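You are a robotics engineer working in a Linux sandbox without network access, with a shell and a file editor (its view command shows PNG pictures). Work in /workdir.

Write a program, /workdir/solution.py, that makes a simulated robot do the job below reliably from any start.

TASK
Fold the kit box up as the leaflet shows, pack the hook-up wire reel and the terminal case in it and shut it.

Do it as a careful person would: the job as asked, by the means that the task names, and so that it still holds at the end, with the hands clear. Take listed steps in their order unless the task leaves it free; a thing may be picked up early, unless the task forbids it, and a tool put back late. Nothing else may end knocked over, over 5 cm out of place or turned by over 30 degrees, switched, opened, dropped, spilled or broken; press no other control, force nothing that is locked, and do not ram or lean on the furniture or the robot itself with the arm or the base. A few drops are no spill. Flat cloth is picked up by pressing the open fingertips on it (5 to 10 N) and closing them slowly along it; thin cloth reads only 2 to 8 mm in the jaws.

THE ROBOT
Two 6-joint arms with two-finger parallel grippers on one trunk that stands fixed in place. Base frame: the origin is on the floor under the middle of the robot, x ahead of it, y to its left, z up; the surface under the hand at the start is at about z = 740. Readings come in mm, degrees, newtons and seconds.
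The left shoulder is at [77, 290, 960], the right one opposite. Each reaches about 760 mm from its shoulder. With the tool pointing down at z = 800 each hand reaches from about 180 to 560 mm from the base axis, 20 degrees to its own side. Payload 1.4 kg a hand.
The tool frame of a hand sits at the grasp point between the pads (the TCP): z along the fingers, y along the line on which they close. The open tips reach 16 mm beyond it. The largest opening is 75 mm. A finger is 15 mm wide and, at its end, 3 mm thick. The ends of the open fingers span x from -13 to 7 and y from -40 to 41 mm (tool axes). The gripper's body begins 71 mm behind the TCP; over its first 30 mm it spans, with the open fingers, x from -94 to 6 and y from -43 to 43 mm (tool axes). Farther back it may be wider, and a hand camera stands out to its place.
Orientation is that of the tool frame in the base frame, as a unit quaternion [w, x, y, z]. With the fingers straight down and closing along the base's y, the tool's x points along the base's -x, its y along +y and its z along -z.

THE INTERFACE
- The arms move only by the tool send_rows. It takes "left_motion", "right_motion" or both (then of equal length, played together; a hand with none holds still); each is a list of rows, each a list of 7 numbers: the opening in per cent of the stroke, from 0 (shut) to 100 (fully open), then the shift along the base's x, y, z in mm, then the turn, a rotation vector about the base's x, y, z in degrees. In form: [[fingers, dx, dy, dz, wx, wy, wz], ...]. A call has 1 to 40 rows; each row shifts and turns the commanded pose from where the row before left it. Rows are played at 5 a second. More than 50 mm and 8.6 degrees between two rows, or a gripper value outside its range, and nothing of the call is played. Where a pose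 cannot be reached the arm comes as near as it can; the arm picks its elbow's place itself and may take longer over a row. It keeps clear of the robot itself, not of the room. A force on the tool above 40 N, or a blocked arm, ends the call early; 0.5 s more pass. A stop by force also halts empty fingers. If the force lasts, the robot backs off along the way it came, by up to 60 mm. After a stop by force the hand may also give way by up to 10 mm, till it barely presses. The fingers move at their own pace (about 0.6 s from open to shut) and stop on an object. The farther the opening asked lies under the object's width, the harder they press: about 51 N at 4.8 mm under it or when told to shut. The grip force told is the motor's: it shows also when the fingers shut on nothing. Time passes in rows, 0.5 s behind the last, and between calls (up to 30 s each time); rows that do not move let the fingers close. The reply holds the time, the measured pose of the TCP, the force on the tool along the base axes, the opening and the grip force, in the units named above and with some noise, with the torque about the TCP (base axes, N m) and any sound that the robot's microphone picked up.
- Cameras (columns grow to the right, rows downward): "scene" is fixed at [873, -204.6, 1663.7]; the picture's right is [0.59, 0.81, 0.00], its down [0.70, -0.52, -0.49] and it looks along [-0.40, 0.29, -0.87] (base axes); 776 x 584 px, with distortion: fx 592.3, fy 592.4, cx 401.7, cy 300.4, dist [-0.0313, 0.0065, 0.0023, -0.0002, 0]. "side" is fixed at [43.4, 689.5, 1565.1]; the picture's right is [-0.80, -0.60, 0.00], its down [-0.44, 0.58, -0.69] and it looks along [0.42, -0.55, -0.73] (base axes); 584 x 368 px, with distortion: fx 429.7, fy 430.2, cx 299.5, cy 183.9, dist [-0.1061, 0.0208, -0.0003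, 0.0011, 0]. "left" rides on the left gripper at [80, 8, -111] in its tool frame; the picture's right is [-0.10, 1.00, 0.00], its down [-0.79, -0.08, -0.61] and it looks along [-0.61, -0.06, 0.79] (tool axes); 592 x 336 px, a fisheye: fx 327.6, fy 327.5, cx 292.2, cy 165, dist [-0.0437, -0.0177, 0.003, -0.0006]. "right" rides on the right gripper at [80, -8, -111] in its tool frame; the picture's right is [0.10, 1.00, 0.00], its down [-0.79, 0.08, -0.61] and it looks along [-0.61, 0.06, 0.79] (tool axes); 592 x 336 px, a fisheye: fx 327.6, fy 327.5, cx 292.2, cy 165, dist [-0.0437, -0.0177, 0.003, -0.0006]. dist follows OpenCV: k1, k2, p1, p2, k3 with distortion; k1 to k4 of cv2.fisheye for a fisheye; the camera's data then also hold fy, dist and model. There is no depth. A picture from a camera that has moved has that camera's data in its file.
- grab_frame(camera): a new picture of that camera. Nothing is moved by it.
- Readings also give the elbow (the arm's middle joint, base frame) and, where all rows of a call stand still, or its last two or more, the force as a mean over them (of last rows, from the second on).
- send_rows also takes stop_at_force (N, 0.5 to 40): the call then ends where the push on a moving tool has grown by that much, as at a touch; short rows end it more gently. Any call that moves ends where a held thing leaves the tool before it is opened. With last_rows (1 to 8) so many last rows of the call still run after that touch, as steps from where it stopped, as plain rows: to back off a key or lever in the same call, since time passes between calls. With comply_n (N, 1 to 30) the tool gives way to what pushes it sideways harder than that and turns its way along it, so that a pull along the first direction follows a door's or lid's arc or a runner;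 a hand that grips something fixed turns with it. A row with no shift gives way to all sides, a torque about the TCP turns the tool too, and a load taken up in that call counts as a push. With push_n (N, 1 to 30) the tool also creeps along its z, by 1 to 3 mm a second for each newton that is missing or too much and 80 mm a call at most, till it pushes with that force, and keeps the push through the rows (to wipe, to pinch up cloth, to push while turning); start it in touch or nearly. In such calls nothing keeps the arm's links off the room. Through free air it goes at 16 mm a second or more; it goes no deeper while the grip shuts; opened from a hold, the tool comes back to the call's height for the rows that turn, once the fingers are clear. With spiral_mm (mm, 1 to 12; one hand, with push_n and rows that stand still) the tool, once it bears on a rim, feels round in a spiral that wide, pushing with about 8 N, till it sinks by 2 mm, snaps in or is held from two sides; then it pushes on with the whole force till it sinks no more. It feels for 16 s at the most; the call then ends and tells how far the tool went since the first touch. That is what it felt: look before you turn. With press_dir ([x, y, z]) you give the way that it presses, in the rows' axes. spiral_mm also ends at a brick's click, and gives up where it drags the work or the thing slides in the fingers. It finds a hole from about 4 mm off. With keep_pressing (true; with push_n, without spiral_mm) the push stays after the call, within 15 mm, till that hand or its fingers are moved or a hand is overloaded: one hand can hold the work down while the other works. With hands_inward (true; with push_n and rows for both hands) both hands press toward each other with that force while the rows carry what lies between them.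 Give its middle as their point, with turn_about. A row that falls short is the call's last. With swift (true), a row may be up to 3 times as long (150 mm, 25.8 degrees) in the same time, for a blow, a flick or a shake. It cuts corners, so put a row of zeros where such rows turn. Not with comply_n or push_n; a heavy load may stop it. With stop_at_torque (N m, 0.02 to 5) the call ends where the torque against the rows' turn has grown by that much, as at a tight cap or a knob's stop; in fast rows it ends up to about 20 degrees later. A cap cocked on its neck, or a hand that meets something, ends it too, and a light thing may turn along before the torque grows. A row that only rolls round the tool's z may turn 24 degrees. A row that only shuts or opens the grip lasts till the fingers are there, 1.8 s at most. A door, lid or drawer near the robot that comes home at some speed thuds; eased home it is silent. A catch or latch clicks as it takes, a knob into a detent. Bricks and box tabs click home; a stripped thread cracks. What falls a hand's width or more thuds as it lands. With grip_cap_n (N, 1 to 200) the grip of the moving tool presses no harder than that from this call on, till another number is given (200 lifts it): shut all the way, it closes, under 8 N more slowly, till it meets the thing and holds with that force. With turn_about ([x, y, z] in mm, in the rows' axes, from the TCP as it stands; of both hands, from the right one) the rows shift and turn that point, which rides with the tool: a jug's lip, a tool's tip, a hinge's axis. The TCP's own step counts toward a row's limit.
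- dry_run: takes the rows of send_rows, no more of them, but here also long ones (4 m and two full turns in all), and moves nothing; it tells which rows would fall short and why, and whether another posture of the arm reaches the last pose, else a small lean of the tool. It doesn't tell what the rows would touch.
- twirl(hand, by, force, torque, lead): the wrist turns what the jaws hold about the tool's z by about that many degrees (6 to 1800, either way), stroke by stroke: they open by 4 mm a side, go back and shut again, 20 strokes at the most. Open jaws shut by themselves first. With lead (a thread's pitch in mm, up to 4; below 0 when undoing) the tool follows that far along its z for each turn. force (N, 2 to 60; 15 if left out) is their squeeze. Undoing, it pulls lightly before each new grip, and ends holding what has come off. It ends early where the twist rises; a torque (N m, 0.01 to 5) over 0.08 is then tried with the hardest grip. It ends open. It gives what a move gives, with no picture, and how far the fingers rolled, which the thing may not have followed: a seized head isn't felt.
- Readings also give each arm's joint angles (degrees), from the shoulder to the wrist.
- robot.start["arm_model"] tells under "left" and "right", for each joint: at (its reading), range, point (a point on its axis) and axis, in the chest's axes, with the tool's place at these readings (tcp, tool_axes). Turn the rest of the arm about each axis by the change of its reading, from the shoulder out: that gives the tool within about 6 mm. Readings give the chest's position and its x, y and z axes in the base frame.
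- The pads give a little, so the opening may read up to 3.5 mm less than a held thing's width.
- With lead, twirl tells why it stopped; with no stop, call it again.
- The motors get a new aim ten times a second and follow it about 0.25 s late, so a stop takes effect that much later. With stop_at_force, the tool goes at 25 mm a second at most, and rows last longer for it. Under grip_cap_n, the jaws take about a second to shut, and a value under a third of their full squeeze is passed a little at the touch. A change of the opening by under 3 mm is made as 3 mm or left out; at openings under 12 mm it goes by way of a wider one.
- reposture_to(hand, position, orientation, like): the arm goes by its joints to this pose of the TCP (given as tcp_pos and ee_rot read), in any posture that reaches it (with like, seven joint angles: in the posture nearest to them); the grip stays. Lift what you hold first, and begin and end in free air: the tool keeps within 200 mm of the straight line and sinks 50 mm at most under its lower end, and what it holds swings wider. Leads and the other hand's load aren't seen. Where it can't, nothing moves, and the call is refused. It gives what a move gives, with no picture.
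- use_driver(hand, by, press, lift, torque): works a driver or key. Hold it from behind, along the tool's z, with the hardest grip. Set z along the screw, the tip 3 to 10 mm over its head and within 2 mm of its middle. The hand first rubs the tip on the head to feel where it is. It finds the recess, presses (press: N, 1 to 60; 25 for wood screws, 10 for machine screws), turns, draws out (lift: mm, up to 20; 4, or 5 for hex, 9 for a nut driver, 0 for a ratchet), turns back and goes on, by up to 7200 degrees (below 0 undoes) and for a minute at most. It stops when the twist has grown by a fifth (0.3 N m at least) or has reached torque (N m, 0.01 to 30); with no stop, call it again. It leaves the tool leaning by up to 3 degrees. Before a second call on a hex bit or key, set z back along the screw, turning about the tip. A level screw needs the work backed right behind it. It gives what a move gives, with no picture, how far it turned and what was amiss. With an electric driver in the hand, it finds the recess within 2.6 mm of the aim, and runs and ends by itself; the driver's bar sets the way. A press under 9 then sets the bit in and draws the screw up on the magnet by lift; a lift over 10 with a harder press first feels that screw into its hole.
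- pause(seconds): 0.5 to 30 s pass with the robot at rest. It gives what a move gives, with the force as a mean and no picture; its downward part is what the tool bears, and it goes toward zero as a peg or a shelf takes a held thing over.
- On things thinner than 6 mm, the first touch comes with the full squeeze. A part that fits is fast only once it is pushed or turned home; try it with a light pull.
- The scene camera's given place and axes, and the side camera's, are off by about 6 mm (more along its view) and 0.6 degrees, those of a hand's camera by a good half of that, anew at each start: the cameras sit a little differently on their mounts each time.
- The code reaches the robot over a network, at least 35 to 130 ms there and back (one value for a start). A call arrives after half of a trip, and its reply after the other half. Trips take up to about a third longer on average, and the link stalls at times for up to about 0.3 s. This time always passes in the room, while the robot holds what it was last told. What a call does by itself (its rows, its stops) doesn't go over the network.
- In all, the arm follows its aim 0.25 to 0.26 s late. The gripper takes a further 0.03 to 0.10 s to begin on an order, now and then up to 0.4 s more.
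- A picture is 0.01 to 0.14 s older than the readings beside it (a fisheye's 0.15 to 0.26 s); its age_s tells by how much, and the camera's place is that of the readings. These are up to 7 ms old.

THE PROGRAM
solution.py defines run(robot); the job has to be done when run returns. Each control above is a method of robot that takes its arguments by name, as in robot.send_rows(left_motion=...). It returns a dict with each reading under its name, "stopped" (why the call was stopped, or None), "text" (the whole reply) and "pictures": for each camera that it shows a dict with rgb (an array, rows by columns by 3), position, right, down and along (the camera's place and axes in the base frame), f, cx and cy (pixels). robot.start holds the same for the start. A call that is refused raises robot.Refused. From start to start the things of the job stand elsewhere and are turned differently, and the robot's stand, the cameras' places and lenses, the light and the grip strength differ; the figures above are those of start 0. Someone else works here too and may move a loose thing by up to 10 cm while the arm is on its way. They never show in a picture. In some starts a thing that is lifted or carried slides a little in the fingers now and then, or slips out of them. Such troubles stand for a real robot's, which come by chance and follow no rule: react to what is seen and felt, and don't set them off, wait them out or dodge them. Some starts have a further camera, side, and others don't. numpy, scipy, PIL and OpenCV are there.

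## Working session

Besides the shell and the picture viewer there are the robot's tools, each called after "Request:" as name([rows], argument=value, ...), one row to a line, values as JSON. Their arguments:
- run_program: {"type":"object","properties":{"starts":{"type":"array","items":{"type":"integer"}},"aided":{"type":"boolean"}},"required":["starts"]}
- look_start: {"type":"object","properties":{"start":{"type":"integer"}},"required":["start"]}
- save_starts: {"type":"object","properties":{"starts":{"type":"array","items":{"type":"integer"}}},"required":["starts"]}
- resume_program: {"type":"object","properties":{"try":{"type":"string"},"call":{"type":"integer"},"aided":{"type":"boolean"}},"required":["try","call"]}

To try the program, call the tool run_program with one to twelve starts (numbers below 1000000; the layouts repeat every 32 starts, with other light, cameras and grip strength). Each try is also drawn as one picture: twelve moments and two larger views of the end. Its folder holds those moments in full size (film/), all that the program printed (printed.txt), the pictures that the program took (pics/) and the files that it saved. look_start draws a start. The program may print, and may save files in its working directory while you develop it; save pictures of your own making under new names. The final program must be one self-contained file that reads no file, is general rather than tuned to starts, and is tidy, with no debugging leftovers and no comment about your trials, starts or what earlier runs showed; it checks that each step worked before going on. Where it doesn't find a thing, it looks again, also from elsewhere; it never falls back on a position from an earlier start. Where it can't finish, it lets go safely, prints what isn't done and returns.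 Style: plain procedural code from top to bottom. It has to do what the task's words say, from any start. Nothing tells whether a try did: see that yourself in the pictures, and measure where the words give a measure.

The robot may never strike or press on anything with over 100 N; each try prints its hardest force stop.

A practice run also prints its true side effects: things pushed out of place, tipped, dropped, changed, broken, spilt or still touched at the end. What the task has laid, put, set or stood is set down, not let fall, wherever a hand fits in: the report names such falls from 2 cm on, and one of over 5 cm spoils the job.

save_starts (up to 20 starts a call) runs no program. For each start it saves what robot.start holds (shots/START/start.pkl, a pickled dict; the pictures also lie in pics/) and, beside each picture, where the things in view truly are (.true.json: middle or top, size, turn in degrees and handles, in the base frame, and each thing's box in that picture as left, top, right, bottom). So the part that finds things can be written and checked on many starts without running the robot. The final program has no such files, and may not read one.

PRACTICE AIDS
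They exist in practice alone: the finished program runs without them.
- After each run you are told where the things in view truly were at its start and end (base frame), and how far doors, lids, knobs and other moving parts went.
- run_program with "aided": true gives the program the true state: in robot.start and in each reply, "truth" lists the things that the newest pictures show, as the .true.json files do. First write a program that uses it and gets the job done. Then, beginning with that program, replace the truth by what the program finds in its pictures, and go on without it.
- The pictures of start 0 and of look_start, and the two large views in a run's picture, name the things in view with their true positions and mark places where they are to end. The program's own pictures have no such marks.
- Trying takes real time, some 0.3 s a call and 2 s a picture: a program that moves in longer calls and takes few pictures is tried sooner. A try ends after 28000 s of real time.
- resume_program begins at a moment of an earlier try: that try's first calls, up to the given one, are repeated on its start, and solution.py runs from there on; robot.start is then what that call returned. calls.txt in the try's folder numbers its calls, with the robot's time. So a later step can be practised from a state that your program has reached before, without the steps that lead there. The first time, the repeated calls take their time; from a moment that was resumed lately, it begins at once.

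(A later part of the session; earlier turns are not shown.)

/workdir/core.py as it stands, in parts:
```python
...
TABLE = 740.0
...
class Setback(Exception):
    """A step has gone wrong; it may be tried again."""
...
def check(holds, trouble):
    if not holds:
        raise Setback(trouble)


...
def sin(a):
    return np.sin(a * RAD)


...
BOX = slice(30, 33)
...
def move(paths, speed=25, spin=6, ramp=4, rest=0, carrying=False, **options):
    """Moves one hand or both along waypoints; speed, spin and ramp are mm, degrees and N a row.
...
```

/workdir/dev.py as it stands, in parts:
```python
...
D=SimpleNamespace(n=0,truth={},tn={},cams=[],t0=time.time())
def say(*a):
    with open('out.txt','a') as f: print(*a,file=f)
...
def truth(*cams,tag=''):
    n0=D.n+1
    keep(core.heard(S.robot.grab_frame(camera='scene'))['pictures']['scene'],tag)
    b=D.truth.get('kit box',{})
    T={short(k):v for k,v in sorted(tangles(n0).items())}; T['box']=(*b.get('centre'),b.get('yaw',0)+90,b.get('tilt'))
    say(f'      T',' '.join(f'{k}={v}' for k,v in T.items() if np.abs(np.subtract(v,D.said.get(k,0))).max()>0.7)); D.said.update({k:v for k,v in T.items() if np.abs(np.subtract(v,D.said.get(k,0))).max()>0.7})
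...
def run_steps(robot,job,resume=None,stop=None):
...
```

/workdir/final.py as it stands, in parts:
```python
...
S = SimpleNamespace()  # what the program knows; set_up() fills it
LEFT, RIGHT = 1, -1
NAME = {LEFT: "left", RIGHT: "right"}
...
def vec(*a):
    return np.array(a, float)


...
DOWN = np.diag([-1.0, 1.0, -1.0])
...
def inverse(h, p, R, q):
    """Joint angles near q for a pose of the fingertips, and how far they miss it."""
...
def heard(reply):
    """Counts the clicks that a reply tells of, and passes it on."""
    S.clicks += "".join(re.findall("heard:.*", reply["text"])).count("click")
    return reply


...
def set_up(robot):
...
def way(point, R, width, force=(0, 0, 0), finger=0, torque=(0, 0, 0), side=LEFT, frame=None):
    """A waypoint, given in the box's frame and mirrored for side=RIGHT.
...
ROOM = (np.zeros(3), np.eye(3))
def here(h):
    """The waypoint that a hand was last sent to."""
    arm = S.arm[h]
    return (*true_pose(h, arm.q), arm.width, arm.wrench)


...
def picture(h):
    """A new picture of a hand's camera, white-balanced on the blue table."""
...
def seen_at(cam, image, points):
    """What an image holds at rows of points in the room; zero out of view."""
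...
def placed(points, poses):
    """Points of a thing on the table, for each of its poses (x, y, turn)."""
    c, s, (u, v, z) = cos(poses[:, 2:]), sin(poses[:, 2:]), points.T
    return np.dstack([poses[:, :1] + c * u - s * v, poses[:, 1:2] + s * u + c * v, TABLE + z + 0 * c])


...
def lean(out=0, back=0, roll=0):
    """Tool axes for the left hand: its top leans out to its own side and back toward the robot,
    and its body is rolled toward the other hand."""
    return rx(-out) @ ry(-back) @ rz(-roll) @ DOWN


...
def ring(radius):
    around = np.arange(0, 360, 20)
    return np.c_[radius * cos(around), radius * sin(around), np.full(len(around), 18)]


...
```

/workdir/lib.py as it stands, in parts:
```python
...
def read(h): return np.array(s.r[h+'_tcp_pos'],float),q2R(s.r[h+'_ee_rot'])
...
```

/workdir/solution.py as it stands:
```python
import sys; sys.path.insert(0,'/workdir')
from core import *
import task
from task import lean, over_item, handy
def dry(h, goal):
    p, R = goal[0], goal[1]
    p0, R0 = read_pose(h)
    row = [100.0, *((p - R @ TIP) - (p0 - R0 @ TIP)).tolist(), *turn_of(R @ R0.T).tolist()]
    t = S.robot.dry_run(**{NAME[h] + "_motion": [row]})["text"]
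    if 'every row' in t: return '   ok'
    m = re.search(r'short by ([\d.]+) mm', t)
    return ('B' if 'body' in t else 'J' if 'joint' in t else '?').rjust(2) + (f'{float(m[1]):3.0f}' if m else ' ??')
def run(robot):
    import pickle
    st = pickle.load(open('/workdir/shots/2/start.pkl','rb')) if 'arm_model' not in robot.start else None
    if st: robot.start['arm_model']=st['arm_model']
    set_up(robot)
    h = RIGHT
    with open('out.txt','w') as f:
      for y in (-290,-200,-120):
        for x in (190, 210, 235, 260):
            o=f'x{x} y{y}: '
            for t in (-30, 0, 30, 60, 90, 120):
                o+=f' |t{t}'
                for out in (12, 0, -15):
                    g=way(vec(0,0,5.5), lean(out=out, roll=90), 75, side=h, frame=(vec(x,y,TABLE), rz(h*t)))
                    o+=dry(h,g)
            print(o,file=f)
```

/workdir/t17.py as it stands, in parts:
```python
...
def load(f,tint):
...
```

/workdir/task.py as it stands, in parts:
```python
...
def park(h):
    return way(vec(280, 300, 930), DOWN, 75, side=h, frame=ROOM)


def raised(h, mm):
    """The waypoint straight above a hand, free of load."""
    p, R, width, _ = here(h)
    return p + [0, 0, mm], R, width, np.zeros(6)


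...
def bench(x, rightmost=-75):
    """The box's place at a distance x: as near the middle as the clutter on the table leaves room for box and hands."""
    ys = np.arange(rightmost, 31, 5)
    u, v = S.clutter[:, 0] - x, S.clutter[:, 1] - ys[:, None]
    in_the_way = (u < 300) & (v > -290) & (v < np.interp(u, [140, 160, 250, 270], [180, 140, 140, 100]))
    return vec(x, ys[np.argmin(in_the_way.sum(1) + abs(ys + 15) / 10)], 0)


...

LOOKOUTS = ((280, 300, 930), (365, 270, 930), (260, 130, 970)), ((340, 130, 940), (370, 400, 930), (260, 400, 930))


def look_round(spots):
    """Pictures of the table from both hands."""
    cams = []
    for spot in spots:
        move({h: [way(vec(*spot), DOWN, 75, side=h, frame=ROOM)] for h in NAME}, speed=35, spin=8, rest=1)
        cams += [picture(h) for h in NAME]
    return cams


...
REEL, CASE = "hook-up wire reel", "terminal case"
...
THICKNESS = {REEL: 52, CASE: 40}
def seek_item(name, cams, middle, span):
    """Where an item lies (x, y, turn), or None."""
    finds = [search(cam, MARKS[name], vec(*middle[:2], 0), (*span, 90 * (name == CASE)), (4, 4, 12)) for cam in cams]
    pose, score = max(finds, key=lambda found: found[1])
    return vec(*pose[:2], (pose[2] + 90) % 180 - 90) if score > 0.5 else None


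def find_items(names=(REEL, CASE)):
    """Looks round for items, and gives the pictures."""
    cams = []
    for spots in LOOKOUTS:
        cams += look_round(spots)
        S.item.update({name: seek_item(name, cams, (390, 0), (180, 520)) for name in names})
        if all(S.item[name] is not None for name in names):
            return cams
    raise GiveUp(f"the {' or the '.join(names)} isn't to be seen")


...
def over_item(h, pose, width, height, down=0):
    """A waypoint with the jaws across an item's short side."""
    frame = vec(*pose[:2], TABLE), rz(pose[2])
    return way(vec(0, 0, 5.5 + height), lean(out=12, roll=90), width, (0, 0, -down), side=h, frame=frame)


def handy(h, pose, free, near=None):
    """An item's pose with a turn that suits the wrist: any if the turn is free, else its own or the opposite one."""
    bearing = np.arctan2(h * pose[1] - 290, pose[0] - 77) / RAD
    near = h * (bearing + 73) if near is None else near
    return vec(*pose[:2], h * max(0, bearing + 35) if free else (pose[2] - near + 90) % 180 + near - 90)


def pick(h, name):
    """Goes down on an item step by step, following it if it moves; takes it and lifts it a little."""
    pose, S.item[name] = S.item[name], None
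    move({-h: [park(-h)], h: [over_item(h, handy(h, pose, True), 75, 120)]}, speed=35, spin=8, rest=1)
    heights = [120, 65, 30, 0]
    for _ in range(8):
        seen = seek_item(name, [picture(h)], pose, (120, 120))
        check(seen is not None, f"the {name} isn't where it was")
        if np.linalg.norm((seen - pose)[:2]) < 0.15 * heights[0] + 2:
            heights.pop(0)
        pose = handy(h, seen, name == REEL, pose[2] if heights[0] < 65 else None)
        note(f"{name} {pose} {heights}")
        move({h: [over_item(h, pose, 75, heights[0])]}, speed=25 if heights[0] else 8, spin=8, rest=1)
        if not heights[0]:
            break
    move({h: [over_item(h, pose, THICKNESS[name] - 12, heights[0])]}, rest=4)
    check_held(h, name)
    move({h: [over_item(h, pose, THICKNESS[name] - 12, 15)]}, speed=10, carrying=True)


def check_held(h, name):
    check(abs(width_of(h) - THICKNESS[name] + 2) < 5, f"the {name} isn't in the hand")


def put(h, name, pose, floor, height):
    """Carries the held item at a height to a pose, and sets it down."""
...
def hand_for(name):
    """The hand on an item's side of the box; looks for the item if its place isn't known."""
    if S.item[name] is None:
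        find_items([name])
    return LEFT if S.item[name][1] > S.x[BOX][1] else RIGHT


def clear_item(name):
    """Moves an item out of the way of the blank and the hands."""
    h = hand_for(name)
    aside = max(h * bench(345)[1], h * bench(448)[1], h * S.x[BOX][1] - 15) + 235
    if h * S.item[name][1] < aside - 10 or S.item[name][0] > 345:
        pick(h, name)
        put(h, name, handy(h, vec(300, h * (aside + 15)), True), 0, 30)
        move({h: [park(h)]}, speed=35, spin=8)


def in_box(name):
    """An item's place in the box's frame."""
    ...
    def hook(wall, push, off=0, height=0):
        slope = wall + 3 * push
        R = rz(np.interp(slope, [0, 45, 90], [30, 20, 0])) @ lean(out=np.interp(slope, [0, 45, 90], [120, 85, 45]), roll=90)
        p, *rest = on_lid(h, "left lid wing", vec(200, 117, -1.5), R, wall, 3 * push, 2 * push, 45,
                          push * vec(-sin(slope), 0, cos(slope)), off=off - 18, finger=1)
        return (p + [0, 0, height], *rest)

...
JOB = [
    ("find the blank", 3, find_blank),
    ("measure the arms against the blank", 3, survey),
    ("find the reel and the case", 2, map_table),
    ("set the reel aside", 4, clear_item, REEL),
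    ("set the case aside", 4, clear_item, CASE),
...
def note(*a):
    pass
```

Request:
resume_program(try="085_start1026", call=351, aided=true)

```text
start 1026: the program ran to its end; ended at 786 s after 216 calls; force stops 0; side effects: none; picture: runs/087_start1026/film.png
truly, at the start (base frame, mm): kit box middle [427.0, -41.0, 741.0], turned -64.0 degrees; hook-up wire reel middle [312.0, -229.0, 749.0], turned -89.0 degrees; kit box inside top [428.0, -41.0, 743.0], turned -64.0 degrees; terminal case middle [331.0, 216.0, 749.0], turned -89.0 degrees; kit box right front ear middle [389.0, -176.0, 741.0], turned to -0.0 degrees (shut 90.0, open 0.0); kit box wall top middle [320.0, -92.0, 741.0], turned to -0.0 degrees (shut 90.0, open 0.0); kit box inner wall middle [296.0, -104.0, 741.0], turned to 0.0 degrees (shut 90.0, open 0.0); kit box front wall middle [345.0, -81.0, 741.0], turned to -0.0 degrees (shut 90.0, open 0.0); kit box right side middle [472.0, -137.0, 741.0], turned to -0.0 degrees (shut 90.0, open 0.0); kit box left front ear middle [298.0, 14.0, 741.0], turned to -0.0 degrees (shut 90.0, open 0.0); kit box left side middle [381.0, 54.0, 741.0], turned to -0.0 degrees (shut 90.0, open 0.0); kit box right back ear middle [554.0, -98.0, 741.0], turned to 0.0 degrees (shut 90.0, open 0.0); kit box back wall middle [509.0, -2.0, 741.0], turned to -0.0 degrees (shut 90.0, open 0.0); kit box left back ear middle [463.0, 93.0, 741.0], turned to 0.0 degrees (shut 90.0, open 0.0); kit box right lid wing middle [629.0, -50.0, 741.0], turned to 0.0 degrees (shut 90.0, open 0.0); kit box lid middle [586.0, 35.0, 741.0], turned to -0.0 degrees (shut 90.0, open 0.0)
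truly, at the end (base frame, mm): kit box middle [398.0, -10.0, 741.0], turned -90.0 degrees; hook-up wire reel middle [219.0, -325.0, 749.0], turned -100.0 degrees; kit box inside top [400.0, -10.0, 743.0], turned -90.0 degrees; terminal case middle [331.0, 216.0, 749.0], turned -89.0 degrees; kit box right side middle [399.0, -91.0, 766.0], turned to 89.1 degrees (shut 90.0, open 0.0); kit box wall top middle [334.0, -10.0, 790.0], turned to 89.1 degrees (shut 90.0, open 0.0); kit box front wall middle [331.0, -10.0, 766.0], turned to 89.4 degrees (shut 90.0, open 0.0); kit box inner wall middle [338.0, -10.0, 766.0], turned to 90.0 degrees (shut 90.0, open 0.0); kit box right lid wing middle [479.0, -84.0, 840.0], turned to 97.2 degrees (shut 90.0, open 0.0); kit box right back ear middle [463.0, -64.0, 766.0], turned to 86.6 degrees (shut 90.0, open 0.0); kit box left side middle [397.0, 72.0, 766.0], turned to 89.1 degrees (shut 90.0, open 0.0); kit box left lid wing middle [478.0, 66.0, 840.0], turned to 96.9 degrees (shut 90.0, open 0.0); kit box back wall middle [481.0, -9.0, 759.0], turned to 45.7 degrees (shut 90.0, open 0.0); kit box leaflet middle [589.0, 378.0, 873.0], turned -93.0 degrees; kit box lid middle [496.0, -9.0, 838.0], turned to 46.2 degrees (shut 90.0, open 0.0); kit box lid flap middle [476.0, -9.0, 907.0], turned to 63.2 degrees (shut 90.0, open 0.0)
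truly, parts that move: kit box right front ear turns from 90 (shut) to 0 (open) degrees: -0 at the start, -0 to -0 on the way, -0 at the end; kit box wall top turns from 90 (shut) to 0 (open) degrees: -0 at the start, -0 to 89.1 on the way, 89.1 at the end; kit box inner wall turns from 90 (shut) to 0 (open) degrees: 0 at the start, 0 to 90 on the way, 90 at the end; kit box front wall turns from 90 (shut) to 0 (open) degrees: -0 at the start, -0 to 89.4 on the way, 89.4 at the end; kit box right side turns from 90 (shut) to 0 (open) degrees: -0 at the start, -0 to 89.1 on the way, 89.1 at the end; kit box left front ear turns from 90 (shut) to 0 (open) degrees: -0 at the start, -0 to -0 on the way, -0 at the end; kit box left side turns from 90 (shut) to 0 (open) degrees: -0 at the start, -0 to 89.1 on the way, 89.1 at the end; kit box right back ear turns from 90 (shut) to 0 (open) degrees: 0 at the start, 0 to 86.6 on the way, 86.6 at the end
```

```bash
cd /workdir && cat runs/087_start1026/out.txt
```

```text
x190 y-290:  |t-30 B 44 B 46 B 49 |t0 B 43 B 42 B 40 |t30 B 42 B 37 B 28 |t60 B 51 B 20   ok |t90 B 50 B 19   ok |t120 B 50 B 18   ok
x210 y-290:  |t-30 B 30 B 32 B 35 |t0 B 22 B 21 B 20 |t30 B 22 B 14 B  6 |t60 B 39   ok   ok |t90 B 41   ok   ok |t120 B 41   ok   ok
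x235 y-290:  |t-30 B 13 B 16 B 19 |t0   ok   ok   ok |t30   ok   ok   ok |t60 B 21   ok   ok |t90 B 30   ok   ok |t120 B 30   ok   ok
x260 y-290:  |t-30   ok B  3 B  6 |t0   ok   ok   ok |t30   ok   ok   ok |t60 B  6   ok   ok |t90 B 15   ok   ok |t120 B 18   ok   ok
x190 y-200:  |t-30 B 54 B 59 B 63 |t0 B 54 B 53 B 52 |t30 B 52 B 48 B 38 |t60 B 64 B 25   ok |t90 B 64 B  8   ok |t120 B 64 B  8   ok
x210 y-200:  |t-30 B 40 B 44 B 49 |t0 B 30 B 29 B 29 |t30 B 31 B 22 B  8 |t60 B 53   ok   ok |t90 B 57   ok   ok |t120 B 57   ok   ok
x235 y-200:  |t-30 B 21 B 27 B 32 |t0   ok   ok   ok |t30   ok   ok   ok |t60 B 34   ok   ok |t90 B 48   ok   ok |t120 B 50   ok   ok
x260 y-200:  |t-30   ok B  7 B 15 |t0   ok   ok   ok |t30   ok   ok   ok |t60 B 13   ok   ok |t90 B 32   ok   ok |t120 B 41   ok   ok
x190 y-120:  |t-30 B 80 B 86 B 91 |t0 B 79 B 78 B 76 |t30 B 78 B 69 B 56 |t60 B 92 B 37   ok |t90 B 92   ok   ok |t120 B 95 B 12   ok
x210 y-120:  |t-30 B 64 B 69 B 76 |t0 B 46 B 45 B 44 |t30 B 46 B 33 B 11 |t60 B 82   ok   ok |t90 B 88   ok   ok |t120 B 90   ok   ok
x235 y-120:  |t-30 B 37 B 46 B 54 |t0   ok   ok   ok |t30   ok   ok   ok |t60 B 57   ok   ok |t90 B 81   ok   ok |t120 B 85   ok   ok
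x260 y-120:  |t-30   ok B 13 B 27 |t0   ok   ok   ok |t30   ok   ok   ok |t60 B 25   ok   ok |t90 B 59   ok   ok |t120 B 74   ok   ok
```

```bash
cd /workdir && cp final.py solution.py && cat > cover.py <<'EOF'
import pickle,sys,numpy as np,cv2
from core import *
import core,task
from task import lean
st=pickle.load(open('shots/2/start.pkl','rb'))
class R_:
    start=st
    def grab_frame(s,camera): return dict(st,text='')
set_up(R_())
cams={h:picture(h) for h in NAME}
im=cv2.imread('runs/085_start1026/pics/396_right.png').astype(int)
dark=(im.max(2)<95)&(abs(im[...,0]-im[...,2])<14); dark[:100]=0; dark[:, 500:]=0; dark[:,:60]=0
dark=cv2.dilate(cv2.morphologyEx(np.uint8(dark),cv2.MORPH_CLOSE,np.ones((9,9))),np.ones((7,7)))
vis=np.float32(1-dark); vis[:2]=0
def seen(h,spot,R):
    p,Rr,_,_=way(vec(*spot),R,75,side=h,frame=ROOM)
    q,miss=inverse(h,p,Rr,S.arm[h].q)
    ok=miss<1 and np.all(q>S.arm[h].range[:,0]+4) and np.all(q<S.arm[h].range[:,1]-4)
    cam=dict(cams[h],q=q)
    poses=np.array([[x,y,0] for y in YS for x in XS],float)
    return seen_at(cam,vis,placed(task.ring(30),poses)).mean(1).reshape(len(YS),len(XS)),ok,q
XS=np.arange(180,581,20); YS=-np.arange(0,521,40)
def show(L):
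    tot=0
    for s,R in L:
        c,ok,q=seen(RIGHT,s,R); print(s,ok,q.round()); tot=np.maximum(tot,c)
    print('     ',' '.join(f'{x:3d}' for x in XS))
    for y,r in zip(YS,tot): print(f'{y:5d}',' '.join('  #' if v>0.97 else f'{v*100:3.0f}' for v in r))
old=[(s,DOWN) for g in (((280, 300, 930), (365, 270, 930), (260, 130, 970)), ((340, 130, 940), (370, 400, 930), (260, 400, 930))) for s in g]
if __name__=='__main__':
    show(old)
    show([((270,450,900),lean(roll=55,out=-15)),((280,300,900),lean(roll=80,out=-15)),((280,150,900),lean(roll=80))])
EOF
python3 cover.py; python3 - <<'EOF'
import json
for t in json.load(open('/workdir/shots/2/pics/000_scene.true.json')) if True else []:
    if isinstance(t,dict) and ('case' in t.get('name','') or 'reel' in t.get('name','')): print(t)
EOF
```

```text
(280, 300, 930) True [ -0.  -1. 113.  68.  90.  -0.]
(365, 270, 930) True [ 5. 17. 92. 70. 90.  5.]
(260, 130, 970) True [35.  5. 97. 77. 90. 35.]
(340, 130, 940) True [28. 21. 85. 74. 90. 28.]
(370, 400, 930) True [-16.  21.  87.  72.  90. -16.]
(260, 400, 930) True [-22.  -1. 114.  68.  90. -22.]
      180 200 220 240 260 280 300 320 340 360 380 400 420 440 460 480 500 520 540 560 580
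    0  72   #   #   #   #   #   #   #   #   #   #   #   #   #   #   #   #   #   #   #   #
  -40   #   #   #   #   #   #   #   #   #   #   #   #   #   #   #   #   #   #  83  82  89
  -80   #   #   #   #   #   #   #   #   #   #   #   #   #   #   #   #   #   #   #  87  73
 -120   #   #   #   #   #   #   #   #   #   #   #   #   #   #   #   #   #   #   #   #  82
 -160  68   #   #   #   #   #   #   #   #   #   #   #   #   #   #   #   #   #   #   #   #
 -200  50  72   #   #   #   #   #   #   #   #   #   #   #   #   #   #   #   #   #   #  83
 -240  39  61  83   #   #   #   #   #   #   #   #   #   #   #   #   #   #   #   #   #   #
 -280  22  45  67   #   #   #   #   #   #   #   #   #   #   #   #   #   #   #   #   #   #
 -320   0  33  56  87   #   #   #   #   #   #   #   #   #   #   #   #   #   #   #   #   #
 -360   0  24  51  74   #   #   #   #   #   #   #   #   #   #   #   #   #   #   #   #   #
 -400   0  33  56  78   #   #   #   #   #   #   #   #   #   #   #   #   #   #   #   #   #
 -440   0  38  56  89   #   #   #   #   #   #   #   #   #   #   #   #   #   #   #   #   #
 -480  22  44  67   #   #   #   #   #   #   #   #   #   #   #   #   #   #   #   #   #   #
 -520  34  56  83   #   #   #   #   #   #   #   #   #   #   #   #   #   #   #   #   #   #
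(270, 450, 900) True [-16.  -4. 127.  53. 104. -72.]
(280, 300, 900) True [ 21.  -1. 125.  62. 104. -58.]
(280, 150, 900) True [ 40.   8. 111.  61.  90. -40.]
      180 200 220 240 260 280 300 320 340 360 380 400 420 440 460 480 500 520 540 560 580
    0  32  39  61  96   #   #   #   #   #  83  61  39   0  16  33  45  56  72  88   #   #
  -40  61  78  78  90   #   #   #   #   #  67  44  50  44  56  72  93   #   #   #   #   #
  -80   #  89  94   #   #   #   #   #  89  83  83  67  84   #   #   #   #   #   #   #   #
 -120   #   #   #   #   #   #   #   #   #   #   #   #   #   #   #   #   #   #   #   #   #
 -160  89  89  89  89  89  91   #   #   #   #   #   #   #   #   #   #   #   #   #   #   #
 -200  50  34  50  74   #   #   #   #   #   #  84  61  67  76  87   #   #   #   #   #   #
 -240  61  78  78  79   #   #   #   #  86   #   #  72  61  62  82   #   #   #   #   #   #
 -280   #  94   #   #   #   #   #   #  89   #   #  89   #   #   #   #   #   #   #   #   #
 -320   #   #   #   #   #   #   #   #   #   #   #   #   #   #   #   #   #   #   #   #   #
 -360   #  95  67  74  67  72   #   #   #   #   #   #   #   #   #   #   #   #   #   #   #
 -400   #   #  89  89  86   #   #   #   #   #   #  72  50  56  67  69  78   #   #   #   #
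 -440   #   #   #   #   #   #   #   #   #  78  76  61  44  39  39  39  49  50  54  56  67
 -480  56  67  78   #   #   #   #   #   #  94  83  72  77  84   #   #   #   #   #   #   #
 -520   0  22  37  49  60  70  83   #   #   #   #   #   #   #   #   #   #   #   #   #   #
```

```bash
cd /workdir && cat > cover2.py <<'EOF'
import cover,itertools
from cover import *
cover.XS=np.arange(185,250,20); cover.YS=-np.arange(140,481,20)
base=np.max([seen(RIGHT,s,R)[0] for s,R in old],0)
C={}
for x in (250,280,310):
  for y in range(240,541,30):
    for z in (930,960):
      for roll in (45,60,75,90,-45,-60,-75,-90):
        c,ok,q=seen(RIGHT,(x,y,z),lean(roll=roll))
        if ok and abs(q[5])<105 and q[3]<78: C[x,y,z,roll]=c
print(len(C))
sc=lambda c:(np.minimum(c,0.97)**4).mean()
best=sorted(((sc(np.maximum(base,np.maximum(C[a],C[b]))),a,b) for a,b in itertools.combinations(C,2)),reverse=True)[:8]
for b in best: print(b,np.maximum(base,np.maximum(C[b[1]],C[b[2]])).min())
print(0.97**4)
EOF
python3 cover2.py; cat shots/2/pics/000_scene.true.json | python3 -c "
import json,sys
d=json.load(sys.stdin)
for t in (d if isinstance(d,list) else d.get('things',d.values())):
    if 'case' in str(t)[:60] or 'reel' in str(t)[:60]: print(t)"
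```

```text
472
(np.float32(0.88529295), (310, 450, 960, 45), (310, 540, 960, 60)) 1.0
(np.float32(0.88529295), (310, 300, 960, -60), (310, 450, 960, 45)) 1.0
(np.float32(0.88529295), (310, 300, 960, -60), (310, 420, 960, 60)) 1.0
(np.float32(0.88529295), (310, 300, 930, -60), (310, 450, 960, 45)) 1.0
(np.float32(0.88529295), (310, 300, 930, -60), (310, 420, 960, 60)) 1.0
(np.float32(0.88529295), (310, 270, 960, -60), (310, 450, 960, 45)) 1.0
(np.float32(0.88529295), (310, 270, 960, -60), (310, 420, 960, 60)) 1.0
(np.float32(0.88529295), (310, 270, 960, -60), (310, 420, 930, 45)) 0.9895833
0.8852928099999999
{'name': 'hook-up wire reel', 'centre': [312.0, -229.0, 749.0], 'size': [52.0, 52.0, 18.0], 'yaw': -89.0, 'tilt': 0, 'foot_top_z': [740.0, 758.0], 'box': [515, 250, 530, 274]}
{'name': 'terminal case', 'centre': [331.0, 216.0, 749.0], 'size': [58.0, 40.0, 18.0], 'yaw': -89.0, 'tilt': 0, 'foot_top_z': [740.0, 758.0], 'box': [366, 386, 409, 428]}
```

```bash
cd /workdir && cp task.py old/task_085.py && cp core.py old/core_085.py && python3 - <<'EOF'
s=open('task.py').read()
s=s.replace('''LOOKOUTS = ((280, 300, 930), (365, 270, 930), (260, 130, 970)), ((340, 130, 940), (370, 400, 930), (260, 400, 930))
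''','''# rounds of places (x, y, z, roll) for the left hand to look from; the right hand mirrors it
LOOKOUTS = (((280, 300, 930, 0), (365, 270, 930, 0), (260, 130, 970, 0)),
            ((340, 130, 940, 0), (370, 400, 930, 0), (260, 400, 930, 0)),
            ((310, 420, 960, 60), (310, 300, 960, -60), (280, 300, 930, 0)))
''')
s=s.replace('''    for spot in spots:
        move({h: [way(vec(*spot), DOWN, 75, side=h, frame=ROOM)] for h in NAME}, speed=35, spin=8, rest=1)''','''    for *spot, roll in spots:
        move({h: [way(vec(*spot), lean(roll=roll), 75, side=h, frame=ROOM)] for h in NAME}, speed=35, spin=8, rest=1)''')
s=s.replace("seek_item(name, cams, (390, 0), (180, 520))","seek_item(name, cams, (380, 0), (200, 520))")
old=s[s.index("def pick(h, name):"):s.index("def check_held")]
new='''def aside(h):
    """Where an item waits on a hand's side, out of the way of the blank and the hands."""
    return handy(h, vec(300, h * (max(h * bench(345)[1], h * bench(448)[1], h * S.x[BOX][1] - 15) + 250)), True)


def draw_out(h, pose):
    """Slides an item aside under a fingertip that leans away from the robot."""
    def finger(spot, height, force=(0, 0, 0)):
        return way(vec(spot[0], h * spot[1], TABLE + 19.5 + height), lean(back=-15), 0, force, side=h, frame=ROOM)

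    to, press = aside(h) + [15, 0, 0], (0, 0, -6)
    move({h: [raised(h, 60), finger(pose, 90), finger(pose, 12)]}, spin=8)
    move({h: [finger(pose, 0), finger(pose, 0, press), finger(to, 0, press), finger(to, 0)]}, speed=6)
    move({h: [finger(to, 90)]})
    return to


def pick(h, name):
    """Goes down on an item step by step, following it if it moves; takes it and lifts it a little.

    Close to the robot's base the hand has no room to take an item, so it draws it out first."""
    pose, S.item[name] = handy(h, S.item[name], True), None
    move({-h: [park(-h)]}, speed=35, spin=8)
    heights = [120, 65, 30, 0]
    for _ in range(12):
        if pose[0] < 255 + 40 * abs(sin(pose[2])):
            pose, heights = draw_out(h, pose), [120, 65, 30, 0]
        move({h: [over_item(h, pose, 75, heights[0])]}, speed=25 if heights[0] else 8, spin=8, rest=1)
        if not heights[0]:
            break
        seen = seek_item(name, [picture(h)], pose, (120, 120))
        check(seen is not None, f"the {name} isn't where it was")
        if np.linalg.norm((seen - pose)[:2]) < 0.15 * heights[0] + 2:
            heights.pop(0)
        pose = handy(h, seen, name == REEL, pose[2] if heights[0] < 65 else None)
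        note(f"{name} {pose} {heights}")
    else:
        raise Setback(f"the hand doesn't get over the {name}")
    move({h: [over_item(h, pose, THICKNESS[name] - 12, 0)]}, rest=4)
    check_held(h, name)
    move({h: [over_item(h, pose, THICKNESS[name] - 12, 15)]}, speed=10, carrying=True)


'''
s=s.replace(old,new)
old=s[s.index("    aside = max(h * bench(345)[1], h * bench(448)[1], h * S.x[BOX][1] - 15) + 235"):s.index("        move({h: [park(h)]}, speed=35, spin=8)\n\n\ndef in_box")]
s=s.replace(old,'''    if h * (aside(h)[1] - S.item[name][1]) > 25 or S.item[name][0] > 345:
        pick(h, name)
        put(h, name, aside(h), 0, 30)
''')
open('task.py','w').write(s)
EOF
sed -n '/^def clear_item/,/^def in_box/p' task.py; cat build.py
```

```text
def clear_item(name):
    """Moves an item out of the way of the blank and the hands."""
    h = hand_for(name)
    if h * (aside(h)[1] - S.item[name][1]) > 25 or S.item[name][0] > 345:
        pick(h, name)
        put(h, name, aside(h), 0, 30)
        move({h: [park(h)]}, speed=35, spin=8)


def in_box(name):
"""core.py + task.py -> final.py"""
import re
HEAD='''"""Folds the kit box, packs the reel and the case in it and shuts it.

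The program keeps a model of the box (its place and the angle of every crease) and of the errors of both arms,
and corrects it by the hands' cameras. Card springs back, so each crease is folded well past its angle.
The steps are listed in JOB at the end; each is checked, and tried again after a setback.
Lengths are in mm, angles in degrees, forces in N and torques in N m.
"""
'''
core=open('/workdir/core.py').read(); task=open('/workdir/task.py').read()
task=task[:task.index('# dev hooks')].replace('from core import *\n','')
L=[l for l in (HEAD+core.rstrip()+'\n\n\n'+task.rstrip()).split('\n') if not re.match(r'\s*(probe|note|setback)\(',l) and not l.endswith('# dev')]
open('/workdir/final.py','w').write('\n'.join(L)+'\n')
```

```bash
cd /workdir && python3 - <<'EOF'
s=open('task.py').read()
s=s.replace("move({h: [raised(h, 60), finger(pose, 90), finger(pose, 12)]}, spin=8)","move({h: [raised(h, max(0, 860 - here(h)[0][2])), finger(pose, 90), finger(pose, 12)]}, spin=8)")
open('task.py','w').write(s)
EOF
cat > stub_near.py <<'EOF'
import sys; sys.path.insert(0,'/workdir')
from dev import *
import task
from task import *
hook(task)
def items(tag):
    heard(S.robot.grab_frame(camera='scene')); heard(S.robot.grab_frame(camera='left')); heard(S.robot.grab_frame(camera='right'))
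    say(tag,[(D.truth[k]['centre'],D.truth[k]['yaw']+90,D.truth[k]['tilt'],D.n-D.tn[k]) for k in (REEL,CASE)])
def trial(name,x,y):
    h=task.hand_for(name)
    if not S.again:
        pose=S.item[name]
        def finger(spot, height, force=(0, 0, 0)):
            return way(vec(spot[0], h * spot[1], TABLE + 19.5 + height), lean(back=-15), 0, force, side=h, frame=ROOM)
        to=vec(x,h*y); press=(0,0,-6)
        move({h: [finger(pose, 90), finger(pose, 12)]}, spin=8)
        move({h: [finger(pose, 0), finger(pose, 0, press), finger(to, 0, press), finger(to, 0)]}, speed=6)
        move({h: [finger(to, 90),park(h)]})
        items(f'pushed {name} from {pose} to {to}')
        S.item[name]=None
        t=S.reply['time']; h=task.hand_for(name); say('found',S.item[name],S.reply['time']-t)
    task.pick(h,name); task.put(h,name,task.aside(h),0,30); move({h:[park(h)]},spin=8)
    items('done')
def run(robot):
    job=task.JOB[:5]+[('t',3,trial,n,x,y) for n,x,y in ((REEL,195,340),(CASE,195,300),(REEL,215,200),(CASE,225,430),(REEL,250,400),(CASE,245,190))]
    run_steps(robot,job)
EOF
cp stub_near.py solution.py
```

```text
(no output)
```

Request:
run_program(starts=[2,9], aided=true)

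```text
start 2: the program ran to its end; ended at 567 s after 350 calls; force stops 0; side effects: none; picture: runs/088_start2/film.png
truly, at the start (base frame, mm): kit box middle [427.0, -41.0, 741.0], turned -64.0 degrees; hook-up wire reel middle [312.0, -229.0, 749.0], turned -89.0 degrees; kit box inside top [428.0, -41.0, 743.0], turned -64.0 degrees; terminal case middle [331.0, 216.0, 749.0], turned -89.0 degrees; kit box right front ear middle [389.0, -176.0, 741.0], turned to -0.0 degrees (shut 90.0, open 0.0); kit box wall top middle [320.0, -92.0, 741.0], turned to -0.0 degrees (shut 90.0, open 0.0); kit box front wall middle [345.0, -81.0, 741.0], turned to -0.0 degrees (shut 90.0, open 0.0); kit box inner wall middle [296.0, -104.0, 741.0], turned to 0.0 degrees (shut 90.0, open 0.0); kit box right side middle [472.0, -137.0, 741.0], turned to -0.0 degrees (shut 90.0, open 0.0); kit box left front ear middle [298.0, 14.0, 741.0], turned to -0.0 degrees (shut 90.0, open 0.0); kit box left side middle [381.0, 54.0, 741.0], turned to -0.0 degrees (shut 90.0, open 0.0); kit box right back ear middle [554.0, -98.0, 741.0], turned to 0.0 degrees (shut 90.0, open 0.0); kit box back wall middle [509.0, -2.0, 741.0], turned to -0.0 degrees (shut 90.0, open 0.0); kit box left back ear middle [463.0, 93.0, 741.0], turned to 0.0 degrees (shut 90.0, open 0.0); kit box right lid wing middle [629.0, -50.0, 741.0], turned to 0.0 degrees (shut 90.0, open 0.0); kit box lid middle [586.0, 35.0, 741.0], turned to -0.0 degrees (shut 90.0, open 0.0)
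truly, at the end (base frame, mm): kit box middle [427.0, -41.0, 741.0], turned -64.0 degrees; hook-up wire reel middle [288.0, -272.0, 749.0], turned -97.0 degrees; kit box inside top [428.0, -41.0, 743.0], turned -64.0 degrees; terminal case middle [286.0, 234.0, 749.0], turned -68.0 degrees; kit box right front ear middle [389.0, -176.0, 741.0], turned to -0.0 degrees (shut 90.0, open 0.0); kit box inner wall middle [296.0, -104.0, 741.0], turned to 0.0 degrees (shut 90.0, open 0.0); kit box wall top middle [320.0, -92.0, 741.0], turned to -0.0 degrees (shut 90.0, open 0.0); kit box front wall middle [345.0, -81.0, 741.0], turned to -0.0 degrees (shut 90.0, open 0.0); kit box right side middle [472.0, -137.0, 741.0], turned to -0.0 degrees (shut 90.0, open 0.0); kit box left side middle [381.0, 54.0, 741.0], turned to -0.0 degrees (shut 90.0, open 0.0); kit box leaflet middle [589.0, 378.0, 873.0], turned -93.0 degrees; kit box left back ear middle [463.0, 93.0, 741.0], turned to 0.0 degrees (shut 90.0, open 0.0); kit box left front ear middle [298.0, 14.0, 741.0], turned to -0.0 degrees (shut 90.0, open 0.0); kit box left lid wing middle [547.0, 121.0, 741.0], turned to 0.0 degrees (shut 90.0, open 0.0); kit box right back ear middle [554.0, -98.0, 741.0], turned to 0.0 degrees (shut 90.0, open 0.0); yellow plug middle [377.0, 634.0, 746.0], turned -90.0 degrees
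truly, parts that move: kit box right front ear turns from 90 (shut) to 0 (open) degrees: -0 at the start, -0 to -0 on the way, -0 at the end; kit box wall top turns from 90 (shut) to 0 (open) degrees: -0 at the start, -0 to -0 on the way, -0 at the end; kit box front wall turns from 90 (shut) to 0 (open) degrees: -0 at the start, -0 to -0 on the way, -0 at the end; kit box inner wall turns from 90 (shut) to 0 (open) degrees: 0 at the start, 0 to 0 on the way, 0 at the end; kit box right side turns from 90 (shut) to 0 (open) degrees: -0 at the start, -0 to -0 on the way, -0 at the end; kit box left front ear turns from 90 (shut) to 0 (open) degrees: -0 at the start, -0 to -0 on the way, -0 at the end; kit box left side turns from 90 (shut) to 0 (open) degrees: -0 at the start, -0 to -0 on the way, -0 at the end; kit box right back ear turns from 90 (shut) to 0 (open) degrees: 0 at the start, 0 to 0 on the way, 0 at the end
Setback in trying to t: a pose is out of reach.
Setback in trying to t: the terminal case isn't where it was.

start 9: the program ran to its end; ended at 230 s after 160 calls; force stops 0; side effects: kb reel was dropped, not set down; picture: runs/088_start9/film.png
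truly, at the start (base frame, mm): kit box middle [466.0, 83.0, 741.0], turned -109.0 degrees; hook-up wire reel middle [391.0, -109.0, 749.0], turned -95.0 degrees; kit box inside top [468.0, 83.0, 743.0], turned -109.0 degrees; terminal case middle [397.0, 383.0, 749.0], turned -88.0 degrees; kit box inner wall middle [329.0, 132.0, 741.0], turned to 0.0 degrees (shut 90.0, open 0.0); kit box wall top middle [355.0, 123.0, 741.0], turned to -0.0 degrees (shut 90.0, open 0.0); kit box front wall middle [380.0, 113.0, 741.0], turned to -0.0 degrees (shut 90.0, open 0.0); kit box left front ear middle [414.0, 214.0, 741.0], turned to -0.0 degrees (shut 90.0, open 0.0); kit box right front ear middle [344.0, 15.0, 741.0], turned to -0.0 degrees (shut 90.0, open 0.0); kit box left side middle [501.0, 183.0, 741.0], turned to -0.0 degrees (shut 90.0, open 0.0); kit box right side middle [431.0, -16.0, 741.0], turned to -0.0 degrees (shut 90.0, open 0.0); kit box back wall middle [552.0, 53.0, 741.0], turned to -0.0 degrees (shut 90.0, open 0.0); kit box left back ear middle [586.0, 153.0, 741.0], turned to 0.0 degrees (shut 90.0, open 0.0); orange workshop t-shirt middle [659.0, -389.0, 776.0], its own corners (two of the hem, then the upper outer ends) [[663.0, -308.0, 742.0], [682.0, -384.0, 741.0], [561.0, -405.0, 741.0], [732.0, -328.0, 743.0]], the middle of its top edge [607.0, -479.0, 742.0], 17% lying open; kit box right back ear middle [516.0, -46.0, 741.0], turned to 0.0 degrees (shut 90.0, open 0.0)
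truly, at the end (base frame, mm): kit box middle [466.0, 83.0, 741.0], turned -109.0 degrees; hook-up wire reel middle [18.0, -208.0, 55.0], turned 24.0 degrees; kit box inside top [468.0, 83.0, 743.0], turned -109.0 degrees; terminal case middle [280.0, 338.0, 749.0], turned -44.0 degrees; kit box left front ear middle [414.0, 214.0, 741.0], turned to -0.0 degrees (shut 90.0, open 0.0); kit box inner wall middle [329.0, 132.0, 741.0], turned to 0.0 degrees (shut 90.0, open 0.0); kit box wall top middle [355.0, 123.0, 741.0], turned to -0.0 degrees (shut 90.0, open 0.0); kit box front wall middle [380.0, 113.0, 741.0], turned to -0.0 degrees (shut 90.0, open 0.0); kit box left side middle [501.0, 183.0, 741.0], turned to -0.0 degrees (shut 90.0, open 0.0); kit box right front ear middle [344.0, 15.0, 741.0], turned to -0.0 degrees (shut 90.0, open 0.0); kit box right side middle [431.0, -16.0, 741.0], turned to -0.0 degrees (shut 90.0, open 0.0); kit box left back ear middle [586.0, 153.0, 741.0], turned to 0.0 degrees (shut 90.0, open 0.0); kit box right back ear middle [516.0, -46.0, 741.0], turned to 0.0 degrees (shut 90.0, open 0.0); kit box back wall middle [552.0, 53.0, 741.0], turned to -0.0 degrees (shut 90.0, open 0.0); orange workshop t-shirt middle [659.0, -389.0, 776.0], its own corners (two of the hem, then the upper outer ends) [[663.0, -308.0, 742.0], [682.0, -384.0, 741.0], [561.0, -405.0, 741.0], [732.0, -328.0, 743.0]], the middle of its top edge [607.0, -479.0, 742.0], 17% lying open
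truly, parts that move: kit box inner wall turns from 90 (shut) to 0 (open) degrees: 0 at the start, 0 to 0 on the way, 0 at the end; kit box wall top turns from 90 (shut) to 0 (open) degrees: -0 at the start, -0 to -0 on the way, -0 at the end; kit box front wall turns from 90 (shut) to 0 (open) degrees: -0 at the start, -0 to -0 on the way, -0 at the end; kit box left front ear turns from 90 (shut) to 0 (open) degrees: -0 at the start, -0 to -0 on the way, -0 at the end; kit box right front ear turns from 90 (shut) to 0 (open) degrees: -0 at the start, -0 to -0 on the way, -0 at the end; kit box left side turns from 90 (shut) to 0 (open) degrees: -0 at the start, -0 to -0 on the way, -0 at the end; kit box right side turns from 90 (shut) to 0 (open) degrees: -0 at the start, -0 to -0 on the way, -0 at the end; kit box back wall turns from 90 (shut) to 0 (open) degrees: -0 at the start, -0 to -0 on the way, -0 at the end
Setback in trying to t: the hook-up wire reel isn't where it was.
Setback in trying to t: the hook-up wire reel isn't where it was.
Setback in trying to t: the hook-up wire reel isn't where it was.
```

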